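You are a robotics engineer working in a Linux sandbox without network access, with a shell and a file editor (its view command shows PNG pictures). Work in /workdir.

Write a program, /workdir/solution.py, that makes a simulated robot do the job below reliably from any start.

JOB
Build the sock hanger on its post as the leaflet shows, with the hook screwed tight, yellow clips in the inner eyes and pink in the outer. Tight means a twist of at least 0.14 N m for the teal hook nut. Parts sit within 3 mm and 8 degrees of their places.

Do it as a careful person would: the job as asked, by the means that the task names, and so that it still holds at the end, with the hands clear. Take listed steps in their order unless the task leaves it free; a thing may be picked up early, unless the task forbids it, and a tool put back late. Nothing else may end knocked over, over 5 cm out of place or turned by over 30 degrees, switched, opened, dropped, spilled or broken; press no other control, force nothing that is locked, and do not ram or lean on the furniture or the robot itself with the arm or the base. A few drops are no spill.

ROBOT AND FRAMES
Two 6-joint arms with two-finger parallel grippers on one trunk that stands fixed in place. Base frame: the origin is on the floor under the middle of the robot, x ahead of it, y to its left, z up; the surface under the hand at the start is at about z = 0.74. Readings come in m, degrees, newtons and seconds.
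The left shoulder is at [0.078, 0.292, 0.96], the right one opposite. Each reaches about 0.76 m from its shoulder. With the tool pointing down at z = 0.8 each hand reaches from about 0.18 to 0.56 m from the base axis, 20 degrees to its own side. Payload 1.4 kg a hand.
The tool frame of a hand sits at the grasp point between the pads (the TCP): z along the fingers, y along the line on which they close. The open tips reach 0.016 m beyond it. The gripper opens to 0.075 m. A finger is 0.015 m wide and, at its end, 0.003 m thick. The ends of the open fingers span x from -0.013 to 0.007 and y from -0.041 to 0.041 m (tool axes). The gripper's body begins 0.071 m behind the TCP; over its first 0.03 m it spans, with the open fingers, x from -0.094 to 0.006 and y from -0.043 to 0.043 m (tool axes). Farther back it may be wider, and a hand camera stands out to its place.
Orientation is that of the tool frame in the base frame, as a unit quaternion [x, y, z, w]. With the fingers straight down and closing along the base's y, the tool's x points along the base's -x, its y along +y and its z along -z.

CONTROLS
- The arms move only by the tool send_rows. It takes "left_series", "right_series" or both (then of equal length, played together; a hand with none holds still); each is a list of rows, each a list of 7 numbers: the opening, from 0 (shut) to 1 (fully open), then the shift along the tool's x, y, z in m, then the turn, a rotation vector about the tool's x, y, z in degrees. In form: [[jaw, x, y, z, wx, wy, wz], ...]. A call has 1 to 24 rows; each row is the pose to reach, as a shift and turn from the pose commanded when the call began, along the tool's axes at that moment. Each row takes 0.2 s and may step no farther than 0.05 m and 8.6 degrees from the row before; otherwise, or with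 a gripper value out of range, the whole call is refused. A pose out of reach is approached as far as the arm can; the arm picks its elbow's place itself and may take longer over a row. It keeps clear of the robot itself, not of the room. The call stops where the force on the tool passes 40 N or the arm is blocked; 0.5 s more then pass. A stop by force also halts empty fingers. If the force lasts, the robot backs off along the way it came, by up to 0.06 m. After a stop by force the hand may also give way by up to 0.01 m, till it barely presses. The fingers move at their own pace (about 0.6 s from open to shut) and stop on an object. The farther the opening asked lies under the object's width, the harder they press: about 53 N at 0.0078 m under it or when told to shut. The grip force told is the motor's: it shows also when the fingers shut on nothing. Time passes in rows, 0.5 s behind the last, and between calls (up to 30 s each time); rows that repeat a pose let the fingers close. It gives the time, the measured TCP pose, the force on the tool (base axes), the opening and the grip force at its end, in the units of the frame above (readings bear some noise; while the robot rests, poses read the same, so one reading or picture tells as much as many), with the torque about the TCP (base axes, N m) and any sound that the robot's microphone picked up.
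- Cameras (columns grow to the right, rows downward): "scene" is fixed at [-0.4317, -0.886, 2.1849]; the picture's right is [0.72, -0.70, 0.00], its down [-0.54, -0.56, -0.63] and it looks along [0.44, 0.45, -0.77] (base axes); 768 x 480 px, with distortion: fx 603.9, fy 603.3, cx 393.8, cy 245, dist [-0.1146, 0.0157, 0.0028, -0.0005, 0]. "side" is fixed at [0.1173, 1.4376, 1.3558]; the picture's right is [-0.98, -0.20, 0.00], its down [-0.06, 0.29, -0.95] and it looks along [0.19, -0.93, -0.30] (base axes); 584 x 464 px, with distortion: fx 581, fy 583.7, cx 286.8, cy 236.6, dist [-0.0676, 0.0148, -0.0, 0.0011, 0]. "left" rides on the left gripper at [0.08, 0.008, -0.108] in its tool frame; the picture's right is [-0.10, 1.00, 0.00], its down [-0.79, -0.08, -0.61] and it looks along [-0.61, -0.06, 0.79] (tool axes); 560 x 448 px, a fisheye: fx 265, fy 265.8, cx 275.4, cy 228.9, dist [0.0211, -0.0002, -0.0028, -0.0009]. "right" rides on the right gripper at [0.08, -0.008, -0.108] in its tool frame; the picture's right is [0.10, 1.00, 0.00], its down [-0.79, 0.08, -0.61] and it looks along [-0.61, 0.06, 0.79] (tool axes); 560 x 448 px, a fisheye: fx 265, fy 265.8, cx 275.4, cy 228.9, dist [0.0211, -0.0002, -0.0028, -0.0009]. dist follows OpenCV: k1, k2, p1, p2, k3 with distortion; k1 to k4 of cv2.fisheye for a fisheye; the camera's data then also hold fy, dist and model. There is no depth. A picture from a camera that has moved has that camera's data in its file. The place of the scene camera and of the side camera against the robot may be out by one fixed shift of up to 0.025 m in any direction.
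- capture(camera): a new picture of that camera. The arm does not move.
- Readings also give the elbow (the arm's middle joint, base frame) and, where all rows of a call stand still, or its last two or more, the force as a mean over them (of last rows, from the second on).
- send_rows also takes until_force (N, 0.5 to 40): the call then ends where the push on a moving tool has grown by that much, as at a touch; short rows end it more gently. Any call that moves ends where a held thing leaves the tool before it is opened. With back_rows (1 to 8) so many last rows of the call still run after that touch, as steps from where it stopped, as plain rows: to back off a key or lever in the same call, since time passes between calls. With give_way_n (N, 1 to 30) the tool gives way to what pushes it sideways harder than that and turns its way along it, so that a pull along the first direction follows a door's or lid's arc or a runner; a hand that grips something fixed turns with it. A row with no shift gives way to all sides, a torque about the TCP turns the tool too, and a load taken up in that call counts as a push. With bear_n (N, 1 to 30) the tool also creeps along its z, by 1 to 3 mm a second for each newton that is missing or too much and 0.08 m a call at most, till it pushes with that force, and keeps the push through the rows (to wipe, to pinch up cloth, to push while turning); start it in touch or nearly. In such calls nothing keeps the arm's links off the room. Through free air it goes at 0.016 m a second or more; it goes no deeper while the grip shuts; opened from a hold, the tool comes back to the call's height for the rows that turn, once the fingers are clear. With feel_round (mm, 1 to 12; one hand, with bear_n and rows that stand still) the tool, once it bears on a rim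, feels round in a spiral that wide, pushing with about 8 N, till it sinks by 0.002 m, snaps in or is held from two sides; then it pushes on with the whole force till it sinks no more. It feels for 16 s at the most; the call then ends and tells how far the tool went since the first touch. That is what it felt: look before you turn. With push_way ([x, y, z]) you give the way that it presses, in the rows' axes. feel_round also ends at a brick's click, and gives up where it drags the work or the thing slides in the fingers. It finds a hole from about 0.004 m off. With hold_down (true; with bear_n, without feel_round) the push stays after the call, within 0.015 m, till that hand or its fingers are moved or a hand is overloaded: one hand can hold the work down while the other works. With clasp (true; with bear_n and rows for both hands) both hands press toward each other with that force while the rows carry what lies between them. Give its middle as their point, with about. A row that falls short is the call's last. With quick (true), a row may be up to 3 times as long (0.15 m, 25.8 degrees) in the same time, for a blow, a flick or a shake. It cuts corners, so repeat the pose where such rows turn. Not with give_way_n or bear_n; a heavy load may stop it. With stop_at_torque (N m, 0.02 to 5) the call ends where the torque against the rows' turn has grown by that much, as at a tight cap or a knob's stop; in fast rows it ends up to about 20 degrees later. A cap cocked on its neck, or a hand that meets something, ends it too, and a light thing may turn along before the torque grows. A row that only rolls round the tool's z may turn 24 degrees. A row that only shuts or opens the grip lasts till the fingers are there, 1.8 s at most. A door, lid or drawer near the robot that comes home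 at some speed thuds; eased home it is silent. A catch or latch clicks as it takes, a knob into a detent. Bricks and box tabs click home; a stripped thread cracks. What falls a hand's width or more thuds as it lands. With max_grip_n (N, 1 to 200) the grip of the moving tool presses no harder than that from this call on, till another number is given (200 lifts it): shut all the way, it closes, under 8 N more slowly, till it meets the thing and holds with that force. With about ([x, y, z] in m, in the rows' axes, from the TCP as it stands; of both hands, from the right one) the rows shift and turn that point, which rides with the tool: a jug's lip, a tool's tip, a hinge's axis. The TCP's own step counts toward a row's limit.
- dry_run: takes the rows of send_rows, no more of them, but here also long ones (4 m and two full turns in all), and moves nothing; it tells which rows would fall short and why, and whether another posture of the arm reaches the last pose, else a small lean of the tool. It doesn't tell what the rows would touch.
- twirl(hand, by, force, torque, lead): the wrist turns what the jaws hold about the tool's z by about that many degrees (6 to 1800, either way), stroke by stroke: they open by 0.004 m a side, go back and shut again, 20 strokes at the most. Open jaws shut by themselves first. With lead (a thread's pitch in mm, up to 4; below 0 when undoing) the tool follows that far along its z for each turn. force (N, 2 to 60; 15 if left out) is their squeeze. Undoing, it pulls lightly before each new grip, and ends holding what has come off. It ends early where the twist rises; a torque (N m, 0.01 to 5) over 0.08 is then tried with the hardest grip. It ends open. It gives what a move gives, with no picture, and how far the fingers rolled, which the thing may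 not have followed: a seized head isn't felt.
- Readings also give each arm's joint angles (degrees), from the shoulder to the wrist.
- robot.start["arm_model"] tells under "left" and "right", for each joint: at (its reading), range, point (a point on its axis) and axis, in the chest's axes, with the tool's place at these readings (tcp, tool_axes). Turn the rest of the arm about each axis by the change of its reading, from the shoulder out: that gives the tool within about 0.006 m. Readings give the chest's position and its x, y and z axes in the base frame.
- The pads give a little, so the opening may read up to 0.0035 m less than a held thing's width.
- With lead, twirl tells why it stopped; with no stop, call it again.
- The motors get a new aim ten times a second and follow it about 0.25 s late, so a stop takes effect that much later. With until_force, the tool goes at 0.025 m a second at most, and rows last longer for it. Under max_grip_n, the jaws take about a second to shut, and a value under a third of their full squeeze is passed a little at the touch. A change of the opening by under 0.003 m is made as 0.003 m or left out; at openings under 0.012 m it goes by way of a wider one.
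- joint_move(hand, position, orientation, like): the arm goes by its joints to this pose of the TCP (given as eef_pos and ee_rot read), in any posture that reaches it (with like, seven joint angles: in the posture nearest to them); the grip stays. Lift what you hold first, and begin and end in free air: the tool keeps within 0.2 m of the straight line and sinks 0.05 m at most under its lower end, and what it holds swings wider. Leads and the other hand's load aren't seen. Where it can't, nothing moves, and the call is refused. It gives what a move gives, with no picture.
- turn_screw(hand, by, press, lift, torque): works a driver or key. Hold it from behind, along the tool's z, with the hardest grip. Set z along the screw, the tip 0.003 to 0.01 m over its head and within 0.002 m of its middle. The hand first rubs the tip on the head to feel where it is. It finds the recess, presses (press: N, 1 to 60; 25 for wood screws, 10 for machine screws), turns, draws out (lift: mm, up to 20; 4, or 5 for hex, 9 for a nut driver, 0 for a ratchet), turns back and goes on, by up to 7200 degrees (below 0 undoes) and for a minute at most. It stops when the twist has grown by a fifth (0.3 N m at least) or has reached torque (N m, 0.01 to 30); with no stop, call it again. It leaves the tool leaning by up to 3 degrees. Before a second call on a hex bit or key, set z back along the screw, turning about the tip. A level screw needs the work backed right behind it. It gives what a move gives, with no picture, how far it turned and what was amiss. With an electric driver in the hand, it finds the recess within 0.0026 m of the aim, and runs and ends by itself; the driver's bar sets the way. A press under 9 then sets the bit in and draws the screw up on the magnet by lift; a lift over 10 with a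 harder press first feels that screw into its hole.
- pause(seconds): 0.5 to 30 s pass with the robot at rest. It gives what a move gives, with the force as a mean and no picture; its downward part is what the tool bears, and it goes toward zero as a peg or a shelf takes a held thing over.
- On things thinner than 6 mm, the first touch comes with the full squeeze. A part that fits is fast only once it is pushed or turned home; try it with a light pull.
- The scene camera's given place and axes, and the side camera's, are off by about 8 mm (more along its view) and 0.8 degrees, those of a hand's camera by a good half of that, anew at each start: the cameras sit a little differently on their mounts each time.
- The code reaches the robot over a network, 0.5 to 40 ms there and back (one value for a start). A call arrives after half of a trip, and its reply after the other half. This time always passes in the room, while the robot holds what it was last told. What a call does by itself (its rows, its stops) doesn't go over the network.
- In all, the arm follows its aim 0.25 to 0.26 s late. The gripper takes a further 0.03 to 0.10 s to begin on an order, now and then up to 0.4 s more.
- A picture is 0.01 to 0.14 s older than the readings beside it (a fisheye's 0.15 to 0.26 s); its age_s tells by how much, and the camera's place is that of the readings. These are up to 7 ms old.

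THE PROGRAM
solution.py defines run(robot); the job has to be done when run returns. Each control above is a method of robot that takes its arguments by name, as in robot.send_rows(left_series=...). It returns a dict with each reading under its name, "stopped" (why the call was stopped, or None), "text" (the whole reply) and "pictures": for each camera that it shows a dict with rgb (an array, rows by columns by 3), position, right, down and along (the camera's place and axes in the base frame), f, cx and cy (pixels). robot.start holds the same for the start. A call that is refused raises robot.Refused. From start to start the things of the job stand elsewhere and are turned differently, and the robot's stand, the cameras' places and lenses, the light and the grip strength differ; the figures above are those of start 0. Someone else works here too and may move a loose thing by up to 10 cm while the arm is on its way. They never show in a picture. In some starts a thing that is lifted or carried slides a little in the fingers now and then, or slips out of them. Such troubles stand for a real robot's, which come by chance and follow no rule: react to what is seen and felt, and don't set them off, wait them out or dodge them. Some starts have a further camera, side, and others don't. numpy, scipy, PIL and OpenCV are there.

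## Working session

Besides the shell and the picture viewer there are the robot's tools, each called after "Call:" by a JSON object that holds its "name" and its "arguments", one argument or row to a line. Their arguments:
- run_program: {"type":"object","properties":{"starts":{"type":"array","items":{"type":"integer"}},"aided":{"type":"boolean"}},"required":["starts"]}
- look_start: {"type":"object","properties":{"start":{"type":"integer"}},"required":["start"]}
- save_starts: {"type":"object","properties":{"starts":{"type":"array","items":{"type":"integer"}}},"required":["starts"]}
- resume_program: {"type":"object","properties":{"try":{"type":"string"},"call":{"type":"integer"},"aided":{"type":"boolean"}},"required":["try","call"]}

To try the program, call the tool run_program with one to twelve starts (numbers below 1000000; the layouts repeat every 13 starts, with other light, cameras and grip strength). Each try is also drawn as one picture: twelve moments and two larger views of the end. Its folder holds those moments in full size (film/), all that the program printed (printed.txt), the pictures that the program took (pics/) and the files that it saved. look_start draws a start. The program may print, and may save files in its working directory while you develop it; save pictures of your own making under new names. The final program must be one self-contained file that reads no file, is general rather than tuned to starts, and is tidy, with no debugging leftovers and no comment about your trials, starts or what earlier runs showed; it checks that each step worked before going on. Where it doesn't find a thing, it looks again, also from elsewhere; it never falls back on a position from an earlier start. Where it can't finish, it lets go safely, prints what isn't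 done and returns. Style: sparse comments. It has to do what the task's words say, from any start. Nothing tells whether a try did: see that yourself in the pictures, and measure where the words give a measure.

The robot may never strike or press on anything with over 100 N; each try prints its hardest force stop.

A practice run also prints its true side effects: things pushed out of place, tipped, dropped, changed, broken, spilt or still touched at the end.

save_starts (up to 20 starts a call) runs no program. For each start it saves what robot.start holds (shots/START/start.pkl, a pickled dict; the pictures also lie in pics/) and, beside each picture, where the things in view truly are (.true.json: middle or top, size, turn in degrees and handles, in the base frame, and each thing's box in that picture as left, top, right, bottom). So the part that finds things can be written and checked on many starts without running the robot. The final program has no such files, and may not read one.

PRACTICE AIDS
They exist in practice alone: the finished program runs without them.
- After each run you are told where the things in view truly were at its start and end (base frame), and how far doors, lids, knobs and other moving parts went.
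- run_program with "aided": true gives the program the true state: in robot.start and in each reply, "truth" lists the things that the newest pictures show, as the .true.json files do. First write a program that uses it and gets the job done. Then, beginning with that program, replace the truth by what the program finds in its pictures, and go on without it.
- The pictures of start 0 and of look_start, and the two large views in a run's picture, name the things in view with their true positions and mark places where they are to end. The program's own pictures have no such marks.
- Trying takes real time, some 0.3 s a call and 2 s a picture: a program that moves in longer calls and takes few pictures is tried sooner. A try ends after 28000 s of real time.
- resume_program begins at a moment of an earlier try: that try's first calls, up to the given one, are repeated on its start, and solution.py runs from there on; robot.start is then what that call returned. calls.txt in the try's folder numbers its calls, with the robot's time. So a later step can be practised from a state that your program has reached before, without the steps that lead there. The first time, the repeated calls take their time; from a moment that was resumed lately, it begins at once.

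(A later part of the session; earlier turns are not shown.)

```bash
cd /workdir; cat src/d_view.py src/e_arm.py
```

```text
from c_models import *


# ---------------------------------------------------------------- pictures

PAINT = np.array([[120, 120, 120], [135, 127, 116], [205, 170, 125], [225, 225, 230], [45, 165, 175],
                  [230, 200, 40], [235, 135, 190], [30, 30, 33], [100, 100, 110], [175, 175, 180]], float)


def tint(rgb):
    """Hue and saturation, and a little of the brightness: a measure that shade hardly changes."""
    light = rgb.mean(-1, keepdims=True)
    return (rgb - light) / (light + 25) + 0.05 * np.log(light + 25)


def unclipped(rgb):
    """Undoes the camera's compression of highlights."""
    return rgb + 0.085 * np.maximum(rgb - 195, 0) ** 2


def contrast_table():
    """For each pair of colours, the mix of tints that steps by about one between them."""
    step = tint(PAINT)[:, None] - tint(PAINT)[None]
    for pair in ((WHITE, GREY), (WHITE, RIM), (RIM, GREY), (BLACK, GREY), (BLACK, WHITE), (BLACK, RIM), (BLACK, ROOM)):
        for a, b in (pair, pair[::-1]):
            step[a, b] = step[a, b].mean()
    step[STEEL] = step[:, STEEL] = 0
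    for colour in (GREY, WOOD, WHITE, RIM):
        step[colour, ROOM] = step[ROOM, colour] = 0
    return step / np.maximum((step ** 2).sum(-1, keepdims=True), 1e-9)


CONTRAST = contrast_table()


class View:
    """One picture with its lens and the pose of its camera."""

    def __init__(self, picture):
        self.rgb = np.asarray(picture["rgb"], np.float32)
        self.focal = np.array([picture["f"], picture.get("fy", picture["f"])])
        self.middle = np.array([picture["cx"], picture["cy"]])
        self.dist = np.asarray(picture.get("dist", np.zeros(5)), float)
        self.fisheye = picture.get("model") == "fisheye"
        axes = np.column_stack([picture[name] for name in ("right", "down", "along")])
        self.pose = frame(picture["position"], Rotation.from_matrix(axes).as_matrix())
        self.mount, self.width = np.eye(4), 0.0
        self.white, self.grey, self.casts = np.ones(3, np.float32), 130.0, []

    def bent(self, angle):
        return angle * np.polyval(np.r_[self.dist[3::-1], 1], angle ** 2)

    def pixels(self, local):
        if self.fisheye:
            side = np.hypot(local[..., :1], local[..., 1:2]) + 1e-12
            flat = local[..., :2] / side * self.bent(np.minimum(np.arctan2(side, local[..., 2:]), 1.6))
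        else:
            flat = np.clip(local[..., :2] / np.maximum(local[..., 2:], 1e-3), -1.2, 1.2)
            flat = flat * np.polyval([self.dist[1], self.dist[0], 1], (flat ** 2).sum(-1, keepdims=True))
        return flat * self.focal + self.middle

    def project(self, points):
        return self.pixels((points - self.pose[:3, 3]) @ self.pose[:3, :3])

    def rays(self, pixels):
        flat = (pixels - self.middle) / self.focal
        size = np.linalg.norm(flat, axis=-1, keepdims=True) + 1e-12
        true = size.copy()
        for _ in range(5):
            true += size - (self.bent(true) if self.fisheye
                            else true * np.polyval([self.dist[1], self.dist[0], 1], true ** 2))
        angle = true if self.fisheye else np.arctan(true)
        return np.concatenate([flat / size * np.sin(angle), np.cos(angle)], axis=-1) @ self.pose[:3, :3].T

    def on_level(self, pixels, z):
        rays = self.rays(pixels)
        return self.pose[:3, 3] + rays * ((z - self.pose[2, 3]) / np.minimum(rays[..., 2:], -1e-3))

    def inside(self, pixels, margin=4):
        ok = ((pixels > margin) & (pixels < np.array(self.rgb.shape[1::-1]) - 1 - margin)).all(-1)
        if self.fisheye:
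            ok &= np.linalg.norm(pixels - self.middle, axis=-1) < 1.06 * self.focal[0] - margin
        return ok

    def sample(self, pixels, image=None):
        pixels = pixels.astype(np.float32)
        return cv2.remap(self.rgb if image is None else image, pixels[..., 0], pixels[..., 1], cv2.INTER_LINEAR,
                         borderMode=cv2.BORDER_REPLICATE)

    @property
    def tool(self):
        return self.pose @ inv(self.mount)

    def render(self, items, step=3):
        """Distance, colour and item that each pixel should show, with the gripper in view."""
        height, width = self.rgb.shape[:2]
        pixels = np.stack(np.meshgrid(np.arange(0, width, step), np.arange(0, height, step)), -1) + (step - 1) / 2
        maps = Scene(items + gripper_items(self.tool, self.width)).cast(self.pose[:3, 3], self.rays(pixels.reshape(-1, 2)))
        maps[0][~self.inside(pixels, 1).ravel()] = 0
        return [m.reshape(pixels.shape[:2]).repeat(step, 0).repeat(step, 1)[:height, :width] for m in maps]

    def balance(self, before, items):
        """Takes the mat, in this picture and the earlier ones, as the measure of colour cast and brightness."""
        mat = self.rgb[self.render(items, 6)[1] == GREY]
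        self.white, self.grey, self.casts = before.white, before.grey, before.casts
        if len(mat) > 12000:
            cast = (np.median(mat, 0) + 1) / PAINT[GREY]
            self.casts = self.casts + [cast / cast.mean()]
            self.white, self.grey = np.float32(np.median(self.casts, 0)), np.percentile(mat[:, 1], 70)

    def mask(self, colour, leeway=0.0):
        r, g, b = np.moveaxis(cv2.GaussianBlur(self.rgb, (0, 0), 0.7) / self.white, -1, 0)
        light = (r + g + b) / 3 + 10
        red, yellow, margin = (r - g) / light, (g - b) / light, 4 / light - leeway
        if colour == TEAL:
            return (red < -0.12 - margin) & (abs(yellow) < 0.3)
        if colour == PINK:
            return (red > 0.11 + margin) & (red - 3.5 * yellow > 0.37 + 2 * margin)
        if colour == YELLOW:
            return yellow > 0.27 + 0.68 * np.maximum(red, 0) + margin
        if colour == WOOD:
            return (b < 0.8 * r) & (g < r) & (g > b)
        if leeway:
            return (yellow < 0.06) | (g > 1.2 * self.grey) & (b > 0.8 * r)
        return (b > 0.83 * r) & (g > 0.83 * r) & (r > 0.88 * g) & (g > 1.25 * self.grey) & (yellow < 0.09)

    def possible(self, colour):
        """Pixels that may be of the colour, in glare or in shade."""
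        return self.mask(colour, 0.1) | (self.rgb.max(-1) < 0.35 * self.grey) | (np.median(self.rgb, -1) > 236)


class Outline:
    """The visible outline of some of a scene's items, with the picture's edge strength across it."""

    def __init__(self, view, scene, indices, span, most=900):
        self.view, self.span = view, span
        eye = view.pose[:3, 3]
        found = []
        for i in indices:
            shape, T = scene.items[i]
            sight = shape.edges[:, 0] - apply(inv(T), eye)
            keep = np.nonzero((sight * shape.edges[:, 2]).sum(1) * (sight * shape.edges[:, 3]).sum(1) < 0)[0]
            edges = shape.edges[keep] @ T[:3, :3].T
            edges[:, 0] += T[:3, 3]
            found.append((edges, shape.edge_colour[keep], np.full(len(keep), i), keep))
        edges, colour, item, number = map(np.concatenate, zip(*found))
        points = edges[:, 0]
        pixels = view.project(points)
        normal = unit(view.project(points + 1e-4 * edges[:, 1]) - pixels)[:, ::-1] * [1, -1]
        outward = view.project(points + 1e-4 * (edges[:, 2] + edges[:, 3])) - pixels
        normal *= np.sign((normal * outward).sum(1))[:, None]
        keep = np.nonzero(view.inside(pixels))[0]
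        keep = keep[::max(1, len(keep) // (2 * most))]
        probes = pixels[keep] + np.array([-0.3, -2.0, 0.6, 2.5])[:, None, None] * normal[keep]
        depth, seen, _ = (a.reshape(4, -1) for a in scene.cast(eye, view.rays(probes.reshape(-1, 2))))
        distance = np.linalg.norm(points[keep] - eye, axis=1)
        clear = ((seen[0] == colour[keep]) & (seen[1] == seen[0]) & (seen[2] == seen[3])
                 & (depth[0] > distance - 6 * MM) & (depth[2] > distance - 6 * MM)
                 & CONTRAST[colour[keep], seen[2]].any(1))
        keep, self.beyond = keep[clear], seen[2][clear]
        self.points, self.pixels, self.normal = points[keep], pixels[keep], normal[keep]
        self.item, self.colour, self.number = item[keep], colour[keep], number[keep]
        self.offsets = np.arange(-span, span + 0.01, 0.5 if span < 8 else 1.0)
        self.strength, self.steep = self.profiles() if len(keep) else np.zeros((2, 0, len(self.offsets)))

    def profiles(self):
        """Across the outline: how far the colours step the expected way, and how steeply they change at all."""
        step = self.offsets[1] - self.offsets[0]
        taps = np.arange(-6, 7) * step
        offsets = np.arange(-self.span + taps[0], self.span - taps[0] + 0.01, step)
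        spots = self.pixels[:, None] + offsets[:, None] * self.normal[:, None]
        across = self.normal[:, None, ::-1] * [0.9, -0.9]
        colours = (self.view.sample(spots + across) + self.view.sample(spots - across)) / 2

        def slope(values, width):
            kernel = -taps * np.exp(-0.5 * (taps / width) ** 2)
            return np.lib.stride_tricks.sliding_window_view(values, len(taps), axis=1) @ (kernel / kernel[:6].sum())

        strength = slope(np.einsum("nkc,nc->nk", tint(unclipped(colours)), CONTRAST[self.colour, self.beyond]), 1.3)
        either_way = np.isin(self.colour, (WHITE, RIM)) & np.isin(self.beyond, (WHITE, RIM, GREY)) & ((self.colour == RIM) | (self.beyond == RIM))
        strength[either_way] = abs(strength[either_way])
        change = slope(colours, 0.3 + 0.8 * step)
        steep = np.linalg.norm(change - 0.6 * change.mean(-1, keepdims=True), axis=-1)
        return strength * self.view.inside(spots[:, 6:-6], 2), steep

    def slopes(self, origin):
        """Pixels that each point moves outward for a shift of the item and a turn about the origin."""
        shift = np.stack([((self.view.project(self.points + 1e-5 * e) - self.pixels) * self.normal).sum(1) / 1e-5
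                          for e in np.eye(3)], axis=1)
        return np.hstack([shift, np.cross(self.points - origin, shift)])

    def matches(self, expected, width):
        """Offset of the best edge near the expected one, and how well it shows."""
        before, steep, after = self.steep[:, :-2], self.steep[:, 1:-1], self.steep[:, 2:]
        trust = ((steep >= before) & (steep > after)) * np.clip(self.strength[:, 1:-1] / 0.3 - 0.3, 0, 1)
        near = np.exp(-0.5 * ((self.offsets[1:-1] - expected[:, None]) / width) ** 2)
        best = np.arange(len(steep)), (trust * np.sqrt(steep) * near).argmax(1)
        curve = np.minimum(before[best] - 2 * steep[best] + after[best], -1e-9)
        fine = np.clip(0.5 * (before[best] - after[best]) / curve, -0.5, 0.5)
        return self.offsets[1:-1][best[1]] + fine * (self.offsets[1] - self.offsets[0]), trust[best]


def best_overlay(outlines, slopes, mean, cover, tries=1200):
    """The step that lays the outlines best on edges, searched within the given spread."""
    rng = np.random.default_rng(0)
    weight = np.linalg.inv(cover)
    J = np.concatenate(slopes)
    offsets = outlines[0].offsets
    strength = np.clip(np.concatenate([o.strength for o in outlines]), -0.1, 0.5).astype(np.float32)
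    pick = rng.permutation(len(J))[:260]
    J, strength = J[pick], np.pad(strength[pick], ((0, 0), (1, 1)))
    steps = rng.multivariate_normal(mean, cover, 2 * tries)
    for blur in (4.0, 3.0, 2.0, 1.5, 1.0):
        soft = cv2.GaussianBlur(strength, (0, 1), blur) * math.sqrt(blur)
        k = np.clip((steps @ J.T - offsets[0]) / (offsets[1] - offsets[0]) + 1.5, 0, len(offsets) + 1).astype(int)
        score = soft[np.arange(len(J)), k].mean(1) - 0.001 * ((steps - mean) @ weight * (steps - mean)).sum(1)
        best = steps[np.argsort(-score)[:30]]
        jitter = np.linalg.inv(J.T @ J / len(J) / (0.6 * blur) ** 2 + 4 * weight)
        steps = best[rng.integers(30, size=tries)] + rng.multivariate_normal(0 * mean, jitter, tries)
    return best[0]


def settle(outlines, slopes, mean, cover, step, widths):
    """Robust least squares for the step; also its covariance and the share of the outline that was found."""
    J, weight = np.concatenate(slopes), np.linalg.inv(cover)
    noise = 0.5 ** 2 * (1 + len(J) / 60)
    for width in widths:
        offset, trust = map(np.concatenate, zip(*(o.matches(s @ step, width) for o, s in zip(outlines, slopes))))
        for _ in range(3):
            w = trust * np.maximum(1 - ((offset - J @ step) / (1.5 * width)) ** 2, 0) ** 2
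            information = J.T @ (J * w[:, None]) / noise + weight
            step = np.linalg.solve(information, J.T @ (w * offset) / noise + weight @ mean)
    return step, np.linalg.inv(information), (trust > 0) & (abs(offset - J @ step) < 1.2)


class Fit:
    def __init__(self, pose, cover, hits):
        self.pose, self.cover, self.count, self.total = pose, cover, int(hits.sum()), len(hits)
        self.share = hits.mean() if len(hits) else 0.0


def align(trace, prior, cover, sign=1, start=None, spans=(30, 6, 3)):
    """The pose, near the prior, at which trace(pose, span) gives outlines that lie on the pictures' edges."""
    pose = prior if start is None else start
    fit = Fit(pose, cover, np.zeros(0, bool))
    for span in spans:
        outlines = trace(pose, span)
        slopes = [sign * o.slopes(pose[:3, 3]) for o in outlines]
        if sum(map(len, slopes)) < 8:
            return Fit(pose, cover, np.zeros(0, bool))
        mean, step = gap(prior, pose), np.zeros(6)
        if span > 8:
            step = best_overlay(outlines, slopes, mean, cover)
        step, posterior, hits = settle(outlines, slopes, mean, cover, step, {6: (3, 2, 1.5), 3: (1.5, 1)}.get(span, (3, 2)))
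        pose = nudged(pose, step)
        fit = Fit(pose, posterior, hits)
    return fit


def anneal(score, poses, schedule, rng, kept=40, tries=900, freedom=1):
    """Improves poses by trying ever smaller steps from the best ones; the best come first."""
    for shift, turn, blur in schedule:
        values = score(poses, blur)
        best = np.argsort(-values)[:kept]
        parents, values = poses[best], values[best]
        steps = rng.normal(size=(tries, 6)) * rng.uniform(0.3, 1.2, (tries, 1)) * np.sqrt(np.diag(spread(shift, turn)))
        poses = np.concatenate([parents, nudged(parents[rng.integers(len(parents), size=tries)], steps * freedom)])
    return parents, values
from d_view import *
from dbg import *  # dbg


# ---------------------------------------------------------------- one arm

OPENING = 0.075
FRICTION_LAG = np.radians([0.18, 0.7, 0.5, 0.6, 0.4, 0.35])


class Calibration:
    """Kalman filter for how the tool truly lies against the board, given the joint readings.

    The state holds the shoulder's pose, the joints' offsets, sag and play, and what is left over near the last look.
    """

    LEFT_OVER = spread(0.7, 0.15)

    def __init__(self, hand, board):
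        self.hand, self.shoulder = hand, inv(board) @ frame(SHOULDER[hand])
        self.state = np.r_[np.zeros(12), np.radians([0, 0, 0.3, 0.45, 1, 0, -0.2, -0.05, 0, -0.05, 0, -0.03]), np.zeros(6)]
        self.cover = block_diag(spread(20, (1, 1, 3)), np.diag(np.radians(
            [1, 2, 3, 3, 3, 3, 0.01, 0.15, 0.2, 0.4, 0.7, 0.01, 0.12, 0.06, 0.06, 0.1, 0.12, 0.12]) ** 2), self.LEFT_OVER)

    def base(self):
        return nudged(self.shoulder, self.state[:6]) @ frame(-SHOULDER[self.hand])

    def true_joints(self, q, way):
        q = q + self.state[6:12]
        return q + self.state[12:18] * weight_torques(self.hand, q) + self.state[18:24] * way

    def tool(self, q, way):
        return nudged(self.base() @ forward(self.hand, self.true_joints(q, way)), self.state[24:])

    def rough_joints(self, tools):
        return inverse(self.hand, inv(self.base()) @ tools) - self.state[6:12] - self.state[12:18] * [0, 8, 5, 0.5, 0, 0]

    def bent_joints(self, tools):
        """How the joints truly stand, given that the TCP reads about right in the middle of the workspace."""
        middle = np.radians([0, 35, 85, 55, 0, 0])
        shift = (forward(self.hand, middle) - forward(self.hand, self.true_joints(middle, 0)))[:3, 3]
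        return inverse(self.hand, shifted(inv(self.base()) @ tools, shift))

    def bounded(self, q):
        """Joint readings near the given ones that the arm can take up."""
        for _ in range(3):
            q = np.clip(q, *(LIMITS + [DEG, -DEG]).T)
            true = self.bent_joints(self.tool(q, 0))
            q = q + np.clip(true, *(TRUE_LIMITS + [2 * DEG, -2 * DEG]).T) - true
        return np.clip(q, *(LIMITS + [DEG, -DEG]).T)

    def joints(self, tool, way):
        true = inverse(self.hand, inv(self.base()) @ nudged(tool, -self.state[24:]))
        q = true - self.state[6:12]
        for _ in range(2):
            q = q + true - self.true_joints(q, way)
        return q

    def slopes(self, q, way, point):
        tip, base = self.tool(q, way)[:3, 3], self.base()
        J = np.kron(np.eye(2), base[:3, :3]) @ jacobian(self.hand, self.true_joints(q, way))
        load = weight_torques(self.hand, q + self.state[6:12])
        return lever(point - tip) @ np.hstack([lever(tip - apply(base, SHOULDER[self.hand])), J, J * load, J * way, np.eye(6)])

    def moved(self, angle):
        kept = np.r_[np.ones(24), np.full(6, math.exp(-angle / 0.5) * 0.97)]
        self.state *= kept
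        self.cover *= np.outer(kept, kept)
        self.cover[24:, 24:] += (1 - kept[-1] ** 2) * self.LEFT_OVER

    def board_shift(self, shift, turn):
        """What it adds to the covariance if the board may have slid by so much."""
        to_shoulder = lever(self.shoulder[:3, 3])
        return block_diag(to_shoulder @ spread((shift, shift, 0), (0, 0, turn)) @ to_shoulder.T, np.zeros((24, 24)))

    def board_moved(self, motion):
        self.shoulder, self.state[:6] = inv(motion) @ nudged(self.shoulder, self.state[:6]), 0
        self.cover += self.board_shift(5, 1.2)

    def correct(self, H, step, posterior):
        prior = H @ self.cover @ H.T
        gain = self.cover @ H.T @ np.linalg.inv(prior)
        self.state += gain @ step
        self.cover -= gain @ (prior - posterior) @ gain.T


class Arm:
    def __init__(self, robot, hand):
        self.robot, self.hand = robot, hand
        self.q = read_joints(robot.start, hand)
        self.aim, self.way, self.lag = self.q.copy(), np.zeros(6), np.outer([-1, 1], FRICTION_LAG)
        self.reply, self.jaw, self.width = robot.start, 1.0, robot.start[hand + "_width"]
        self.view = View(robot.start["pictures"][hand])
        self.mount = inv(forward(hand, self.q)) @ self.view.pose
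        self.calibration = Calibration(hand, np.eye(4))
        self.held, self.hold, self.first_hold, self.grip, self.opening = None, None, None, 0.0, OPENING

    @property
    def tool(self):
        return self.calibration.tool(self.q, self.way)

    @property
    def gripping(self):
        return self.width > max(self.grip - 5 * MM, 2.5 * MM)

    def carry_along(self):
        if self.held:
            self.held.pose = self.tool @ self.hold

    def reading(self, name):
        return np.array(self.reply[f"{self.hand}_{name}"])

    def note(self, reply):
        q = read_joints(reply, self.hand)
        if abs(q - self.q).max() > 0.05 * DEG:
            self.calibration.moved(np.linalg.norm(q - self.q))
        self.reply, self.q, self.width = reply, q, reply[self.hand + "_width"]
        self.carry_along()

    def picture(self):
        view = View(self.robot.capture(camera=self.hand)["pictures"][self.hand])
        view.pose, view.mount, view.width = self.tool @ self.mount, self.mount, self.width
        return view

    def send(self, aims, **options):
        """Plays commanded joint angles as rows; False if the call was stopped."""
        poses = inv(forward(self.hand, self.aim)) @ forward(self.hand, np.array(aims))
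        rows = np.column_stack([np.full(len(poses), self.jaw), poses[:, :3, 3], rotvec(poses[:, :3, :3]) / DEG])
        self.note(self.robot.send_rows(**{self.hand + "_series": rows.tolist()}, **options))
        self.aim = np.array(aims[-1])
        if self.reply["stopped"] or "bear_n" in options:
            self.relax()
        return not self.reply["stopped"]

    def relax(self):
        """Commands the pose that the arm has, so that it stops pressing and its command is known again."""
        reply, self.aim = self.reply, self.q.copy()
        pose = forward(self.hand, self.aim)
        self.note(self.robot.joint_move(hand=self.hand, position=pose[:3, 3].tolist(), like=list(reply[self.hand + "_joint angles"]),
                                        orientation=Rotation.from_matrix(pose[:3, :3]).as_quat().tolist()))
        self.reply = {**self.reply, "stopped": reply["stopped"], "text": reply["text"]}

    def short_steps(self, start, end):
        step = gap(forward(self.hand, end), forward(self.hand, start))
        if np.linalg.norm(step[:3]) < 0.049 and np.linalg.norm(step[3:]) < 8.5 * DEG and abs(end - start).max() < 20 * DEG:
            return [end]
        return self.short_steps(start, (start + end) / 2) + self.short_steps((start + end) / 2, end)

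    def follow(self, path, free=True, **options):
        """Runs through joint readings, leading each joint by its friction; False if it didn't get there."""
        start, aims, last, way = self.q, [self.aim], self.q, np.zeros(6)
        path = np.clip(path, *LIMITS.T)
        for q in path:
            moving = abs(q - last) > 0.06 * DEG
            way, last = np.where(moving, np.sign(q - last), way), np.where(moving, q, last)
            aims += self.short_steps(aims[-1], q + self.lead(way))
        self.way = np.where(way == 0, self.way, way)
        aims += aims[-1:]
        before = self.aim.copy()  # dbg
        if not all(self.send(aims[i:i + 24], **options) for i in range(1, len(aims), 24)):
            return False
        record(self.hand, start, np.array(path), before, self.aim.copy(), self.q.copy(), self.lead(way), way, free)  # dbg
        miss = gap(forward(self.hand, self.q), forward(self.hand, path[-1]))
        if free and (np.linalg.norm(miss[:3]) > 13 * MM or np.linalg.norm(miss[3:]) > 3 * DEG):
            self.relax()
            return False
        if free and len(path) > 2:
            joints = np.nonzero(abs(path[-1] - path[-3]) > 0.5 * DEG)[0]
            self.lag[(way[joints] > 0).astype(int), joints] += 0.12 * np.clip(path[-1] - self.q, -0.5 * DEG, 0.5 * DEG)[joints]
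        return True

    def lead(self, way):
        return np.where(way > 0, self.lag[1], self.lag[0]) * abs(way)

    def sweep(self, goal, pace=1.0):
        """Goes to joint readings on a straight line among the joints."""
        poses = forward(self.hand, np.linspace(self.q, goal, 9))
        steps = np.array([gap(b, a) for a, b in zip(poses, poses[1:])])
        length = np.maximum(np.linalg.norm(steps[:, :3], axis=1) / 0.04, np.linalg.norm(steps[:, 3:], axis=1) / (7.5 * DEG))
        count = 1 + int(8 * length.max() / pace)
        shares = np.interp(np.arange(1, count + 3), [0, 1, count + 1, count + 2], [0, 0.3, count - 0.3, count]) / count
        return self.follow(self.q + shares[:, None] * (goal - self.q))

    def glide(self, goal, pace=8 * MM, free=True, **options):
        """Takes the tool straight to a pose."""
        step = gap(self.tool, goal)
        count = max(3, math.ceil(max(np.linalg.norm(step[:3]), np.linalg.norm(step[3:]) * 0.1) / pace))
        change = self.calibration.joints(goal, self.way) - self.calibration.joints(nudged(goal, step * 0.2), self.way)
        way = np.where(abs(change) > 0.012 * DEG, np.sign(change), self.way)
        rests = (1 + np.cos(np.arange(1, count + 1) / count * math.pi)) / 2
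        return self.follow([self.calibration.joints(nudged(goal, step * rest), way) for rest in rests], free, **options)

    def trace(self, tools, free=True, **options):
        """Takes the tool through poses."""
        return self.follow([self.calibration.joints(tool, self.way) for tool in tools], free, **options)

    def set_jaw(self, width, **options):
        jaw, self.jaw = self.jaw, float(np.clip(width / OPENING, 0, 1))
        if jaw != self.jaw:
            self.send([self.aim], **options)
```

```bash
cd /workdir; cat src/c_models.py src/dbg.py; cat dev.py build.py rl.sh
```

```text
from b_solids import *


# ---------------------------------------------------------------- the kit, in mm from the floor under the hub

TABLE_TOP, MAT_TOP, RAIL_TOP, DECK = 740, 749, 759, 817
SLOTS = np.radians([45, -45, 135, -135])
RACKS, RACK_HOLES = (-95, 15), (-205, -259, -313, -367)
PEG, INNER_EYE, OUTER_EYE = 20.1, 54.6, 114.6
ARM_THICK, DISC_THICK = 10, 8
NUT_SEAT, THREAD, STUD_TOP = 835, 6.4, 847
RING, RING_HEIGHT = 19.9, 55.7
AIRER = -535 * MM


def board_shape():
    solids = [box(WOOD, (-170, 130), (-410, 410), (TABLE_TOP, MAT_TOP - 0.4), step=9 * MM),
              box(GREY, (-165, 125), (-405, 405), (MAT_TOP - 0.5, MAT_TOP), step=9 * MM),
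              box(WOOD, (-20, 20), (-20, 20), (MAT_TOP, 811)),
              upright(WOOD, 65, 335, MAT_TOP, 760, 3.5), upright(WOOD, 65, 235, MAT_TOP, 765, 3.5),
              upright(WOOD, 65, 235, MAT_TOP, 757, 10)]
    solids += [box(WOOD, (99, 111), (-5, 5), (MAT_TOP, DECK), spin(EZ, angle)) for angle in SLOTS]
    solids += [box(WOOD, (x - 4, x + 4), (175, 395), (MAT_TOP, RAIL_TOP), step=6 * MM) for x in (-118, -28)]
    for x in RACKS:
        solids.append(box(WOOD, (x - 14, x + 14), (-397, -175), (DECK - 8, DECK), step=6 * MM))
        solids += [box(WOOD, (x - 14, x + 14), (y, y + 10), (MAT_TOP, DECK - 8)) for y in (-397, -185)]
    return Shape(solids)


def hub_shape():
    solids = [upright(WHITE, 0, 0, 811, DECK, 29), upright(STEEL, 0, 0, DECK, STUD_TOP, 4)]
    solids += [upright(WHITE, PEG * math.cos(angle), PEG * math.sin(angle), DECK, 824, 2.7) for angle in SLOTS]
    wall = [(7.6, 7.6)] + [(29 * math.cos(a), 29 * math.sin(a)) for a in np.linspace(15.2, 74.8, 7) * DEG]
    wall = np.array([(x, y, z) for x, y in wall for z in (DECK, 826)]) * MM
    return Shape(solids + [hull(WHITE, apply(spin(EZ, angle), wall)) for angle in SLOTS])


def arm_shape():
    """The origin lies under the root hole, x runs to the eyes."""
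    wide, high = (-7, 7), (0, ARM_THICK)
    return Shape([box(TEAL, (-7.5, -3.3), wide, high), upright(TEAL, 0, 0, *high, 5, 3.3),
                  box(TEAL, (-3.3, 3.3), (3.3, 7), high), box(TEAL, (-3.3, 3.3), (-7, -3.3), high),
                  box(TEAL, (3.3, INNER_EYE - 8.6), wide, high), upright(TEAL, INNER_EYE, 0, *high, 13, 8.6),
                  box(TEAL, (INNER_EYE + 8.6, OUTER_EYE - 8.6), wide, high), upright(TEAL, OUTER_EYE, 0, *high, 13, 8.6)])


def disc_shape():
    """Its rim may look lighter or darker than its face."""
    return Shape([upright(WHITE, 0, 0, DISC_THICK - 0.4, DISC_THICK, 28.5, 5), upright(RIM, 0, 0, 0, DISC_THICK - 0.4, 28.5, 5)])


def clip_shape(colour):
    """The origin lies under the head."""
    def peg(*cuts):
        return hull(colour, np.array([(x * wide, y * 4, z) for wide, z in cuts for x in (-1, 1) for y in (-1, 1)]) * MM, 3 * MM)

    return Shape([upright(colour, 0, 0, 0, 12.2, 10.6), upright(colour, 0, 0, 12.2, 14, 9), upright(colour, 0, 0, -10.3, 0, 7.5),
                  upright(colour, 0, 0, -13.7, -10.3, 2), peg((6.4, -13.7), (4.5, -37.5)), peg((4.5, -37.5), (5.3, -49), (2.9, -60))])


def nut_shape():
    """The origin lies under the bore, the hook opens toward x."""
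    bend = [(RING * math.cos(a), 0, RING_HEIGHT + RING * math.sin(a)) for a in np.linspace(218.5, -10, 13) * DEG]
    path = [(0, 0, 20), (0, 0, 29.8)] + bend
    return Shape([upright(TEAL, 0, 0, 0, 17.5, 13.8), upright(TEAL, 0, 0, 17.5, 20, 11.5)]
                 + [tube(TEAL, a, b, 3.5, rims=b is path[-1]) for a, b in zip(path, path[1:])])


# Cross-sections of a finger: z, x of its front edge, y of its pad at that edge and at the back, y of its outer face.
FINGER = np.array([(16, -3.9, 0.3, 0.25, 2.8), (8, -9.4, -0.1, 0.25, 4.25), (-2, -18.7, 0.2, 0.4, 5.95),
                   (-11, -26.3, 0.7, 0.9, 7.4), (-23, -40.4, 2.1, 1.6, 12.15), (-34, -67, 1.3, 2.3, 16.7),
                   (-44, -90, 0.3, 2.9, 20.8), (-56, -90, 3, 3.6, 25.35)])


def finger_shape(side):
    cuts = [[(front, side * pad, z), (front, side * (pad + 2), z), (7.15 - z / 110, side * heel, z),
             (7.15 - z / 110, side * outer, z)] for z, front, pad, heel, outer in FINGER]
    return Shape([hull(BLACK, np.array(a + b) * MM, 2 * MM) for a, b in zip(cuts, cuts[1:])])


BOARD, HUB = board_shape(), hub_shape()
TABLE = Shape([box(WOOD, (-225, 420), (-515, 515), (700, TABLE_TOP), step=20 * MM)])
FIXED = [(BOARD, np.eye(4)), (HUB, np.eye(4)), (TABLE, np.eye(4))]
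FINGERS = {side: finger_shape(side) for side in (1, -1)}
PALM = Shape([box(BLACK, (-94, 11), (-70, 70), (-200, -53), step=20 * MM)])


def gripper_items(tool, width):
    return [(shape, tool @ frame(side * width / 2 * EY)) for side, shape in FINGERS.items()] + [(PALM, tool)]


def placed(x, y, z, turn=0.0):
    return frame(np.array([x, y, z]) * MM) @ spin(EZ, turn)


def resting(height, tilt=0, roll=0):
    return placed(0, 0, height) @ spin(EX, tilt * DEG) @ spin(EZ, roll * DEG)


def turns(count):
    return spin(EZ, np.arange(count) * 2 * math.pi / count)


class Kind:
    """A sort of loose part: its shape, the ways it can lie, where it can be stowed, and the turns that don't change it."""

    def __init__(self, name, count, shape, rests, stows, symmetries):
        self.name, self.count, self.shape, self.colour = name, count, shape, shape.colour[0]
        self.rests, self.stows, self.symmetries = np.array(rests), np.array(stows), np.array(symmetries)
        self.round = len(symmetries) > 2
        cloud = np.random.default_rng(0).uniform(shape.low, shape.high, (20000, 3))
        depth = -shape.distance(cloud)
        self.core, self.centre = thinned(cloud[depth > 1.2 * MM], 60), cloud[depth > 0].mean(0)
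        edges = shape.edges[:, 0]
        self.skin = thinned(edges[shape.distance(edges) > -0.3 * MM], 220)


ARM = Kind("hanger arm", 4, arm_shape(), [resting(0)],
           [placed(x, y, RAIL_TOP, turn) for x, turn in ((-135, 0), (-11, math.pi)) for y in np.arange(199, 380, 28.5)],
           [np.eye(4), resting(ARM_THICK, 180)])
DISC = Kind("clamp disc", 1, disc_shape(), [resting(0)], [placed(65, 235, 757)], turns(24))
NUT = Kind("hook nut", 1, nut_shape(), [resting(0), resting(16.5, 102), resting(16.5, -102)],
           [placed(65, 335, MAT_TOP)], [np.eye(4)])
CLIPS = [Kind(f"{name} clip", 4, clip_shape(colour), [resting(10.2, 84), resting(10.2, 84, 90)],
              [placed(x, y, DECK, math.pi / 2) for x in RACKS for y in RACK_HOLES], turns(24))
         for name, colour in (("yellow", YELLOW), ("pink", PINK))]
KINDS = [ARM, DISC, NUT] + CLIPS

ARM_PLACES = spin(EZ, SLOTS) @ placed(PEG, 0, DECK)
EYES = {CLIPS[0]: placed(INNER_EYE, 0, ARM_THICK), CLIPS[1]: placed(OUTER_EYE, 0, ARM_THICK)}
PLACES = {ARM: ARM_PLACES, DISC: placed(0, 0, DECK + ARM_THICK)[None], NUT: placed(0, 0, NUT_SEAT + THREAD)[None],
          **{kind: ARM_PLACES @ eye for kind, eye in EYES.items()}}
ENTRIES = {ARM: (9,), DISC: (20,), NUT: (STUD_TOP + 1 - NUT_SEAT - THREAD,), CLIPS[0]: (60, 46, 10), CLIPS[1]: (60, 46, 10)}
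LOOKALIKES = {ARM: placed(INNER_EYE + OUTER_EYE, 0, 0, math.pi), NUT: spin(EZ, math.pi)}
from a_geom import *
import pickle,time,copy,os
np.set_printoptions(precision=1,suppress=True,linewidth=200)
U=np.r_[[MM]*3,[DEG]*3]
KEPT=[];T0=time.time();CLOCK=[None]
def log(*a):
    if a[0]=='MISHAP': STATE['mishaps']=STATE.get('mishaps',0)+1
    with open('log.txt','a') as f: print('%4d'%(time.time()-T0),CLOCK[0]() if CLOCK[0] else '',*a,file=f)
def show(T): return '%s z%s x%s'%((T[:3,3]/MM).round(1),np.array2string(T[:3,2],precision=2),np.array2string(T[:3,0],precision=2))
def desc(T): return 'at %s tilt %.0f head %.0f'%((T[:3,3]/MM).round(),math.acos(min(1,-T[2,2]))/DEG,math.atan2(-T[0,1],T[1,1])/DEG)
def keep(v,W):
    v=copy.copy(v);v.parts=[(p.kind.name,p.pose) for p in W.parts];v.rgb=v.rgb.astype(np.uint8);os.makedirs('views',exist_ok=True);KEPT.append(0);pickle.dump(v,open('views/%03d.pkl'%(len(KEPT)-1),'wb'))

STATE=dict(truth=None,calls=0)
def truth(part):
    tr=STATE['truth']
    if not tr: return
    hub=STATE.get('hub')
    if hub is None: return
    sh=part.kind.shape;mine=apply(part.pose,(sh.low+sh.high)/2)
    c=[(apply(spin(EZ,-STATE.get('yaw',0)*DEG),np.array(t['centre'])-[hub[0],hub[1],0]),t) for t in tr if part.kind.name.split()[-1] in t['name'] and (part.kind.name.split()[0] in t['name'])]
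    if c:
        p,t=min(c,key=lambda x:np.linalg.norm(x[0]-mine));log('   TRUTH',p/MM,'yaw',t.get('yaw'),'tilt',t.get('tilt'),'mine-true',(mine-p)/MM)
class Enough(Exception): pass
class Proxy:
    def __init__(s,robot): s.robot=robot;s.start=robot.start;s.Refused=robot.Refused;s.t=robot.start.get('t',0);CLOCK[0]=lambda:'c%d t%.0f'%(STATE['calls'],s.t);STATE['truth']=robot.start.get('truth')
    def __getattr__(s,name):
        def f(**kw):
            r=getattr(s.robot,name)(**kw);STATE['calls']+=1;s.t=r.get('t',s.t);STATE['truth']=r.get('truth',STATE['truth'])
            for t in STATE['truth'] or ():
                if t['name']=='brown work board': STATE['yaw']=t['yaw']+90
                if t['name']=='hanger hub':
                    was=STATE.setdefault('hub0',t['centre']);STATE['hub']=t['centre']
                    if math.dist(was,t['centre'])>.0015: log('BOARD MOVED',(np.array(t['centre'])-was)/MM,STATE.get('yaw'));STATE['hub0']=t['centre']
            if s.t>STATE.get('limit',1e9) or STATE.get('mishaps',0)>STATE.get('most',99): raise Enough()
            if name!='capture':
                with open('replies.txt','a') as o: print('---',STATE['calls'],name,{k:v for k,v in kw.items() if 'series' not in k},'\n',r.get('text'),file=o)
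                if r.get('stopped'): log('STOPPED',r['stopped'])
                if r.get('sound') or r.get('heard'): log('SOUND',r.get('sound') or r.get('heard'))
            return r
        return f
def checkpoint(w):
    import c_models as c,io
    class P(pickle.Pickler):
        def persistent_id(s,o):
            if isinstance(o,c.Kind): return o.name
            if isinstance(o,Proxy): return 'robot'
            if isinstance(o,dict) and 'pictures' in o: return 'reply'
    os.makedirs('cp',exist_ok=True)
    with open('cp/%d.pkl'%STATE['calls'],'wb') as f: P(f).dump((w,STATE['calls'],STATE.get('hub')))
    log('CHECKPOINT',STATE['calls'])
def restore(file,robot):
    import c_models as c
    class P(pickle.Unpickler):
        def persistent_load(s,n): return robot if n=='robot' else (robot and robot.start) if n=='reply' else next(k for k in c.KINDS if k.name==n)
    w,STATE['calls'],STATE['hub']=P(open(file,'rb')).load();return w
def record(*a):
    with open('moves.pkl','ab') as f: pickle.dump((STATE['calls'],)+a,f)
import sys; sys.path.insert(0,'/workdir/src')
import j_build,traceback
from j_build import *
j_build.print=lambda *a: log('PRINT',*a) if not a[0].startswith('Trying') else None
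STATE.update(limit=1700,most=5)
def run(robot):
    try: j_build.run(Proxy(robot))
    except Enough: log('ENOUGH')
    except Exception: log(traceback.format_exc());raise
import glob,re
out=[]
for f in sorted(glob.glob('/workdir/src/[a-z]_*.py')):
    t=''.join(l for l in open(f) if not re.match(r'from \w+ import \*',l) and not l.rstrip().endswith('# dbg'))
    out.append(t.strip('\n'))
head='"""Builds the sock hanger: arms, disc and hook nut on the hub, then the clips in the eyes."""\n\n'
open('/workdir/final.py','w').write(head+'\n\n\n'.join(out)+'\n')
#!/bin/bash
# rl.sh RUNDIR [exclude] : compact log
grep -v -E " (FOUND|CHECKP${2:+|$2})" runs/$1*/log.txt -h | sed -E 's/^ *[0-9]+ //; s/ t[0-9]+ / /; s/ +/ /g; s/\. / /g; s/\.\]/]/g; s/\[ /[/g; s/ \]/]/g; s/ x\[[^]]*\]//g; s/-0 /0 /g; s/hanger //; s/(yellow|pink) clip/\1/; s/confirm/cf/; s/mine-true/m-t/; s/\.0 tilt/ tilt/' | cut -c1-130
```

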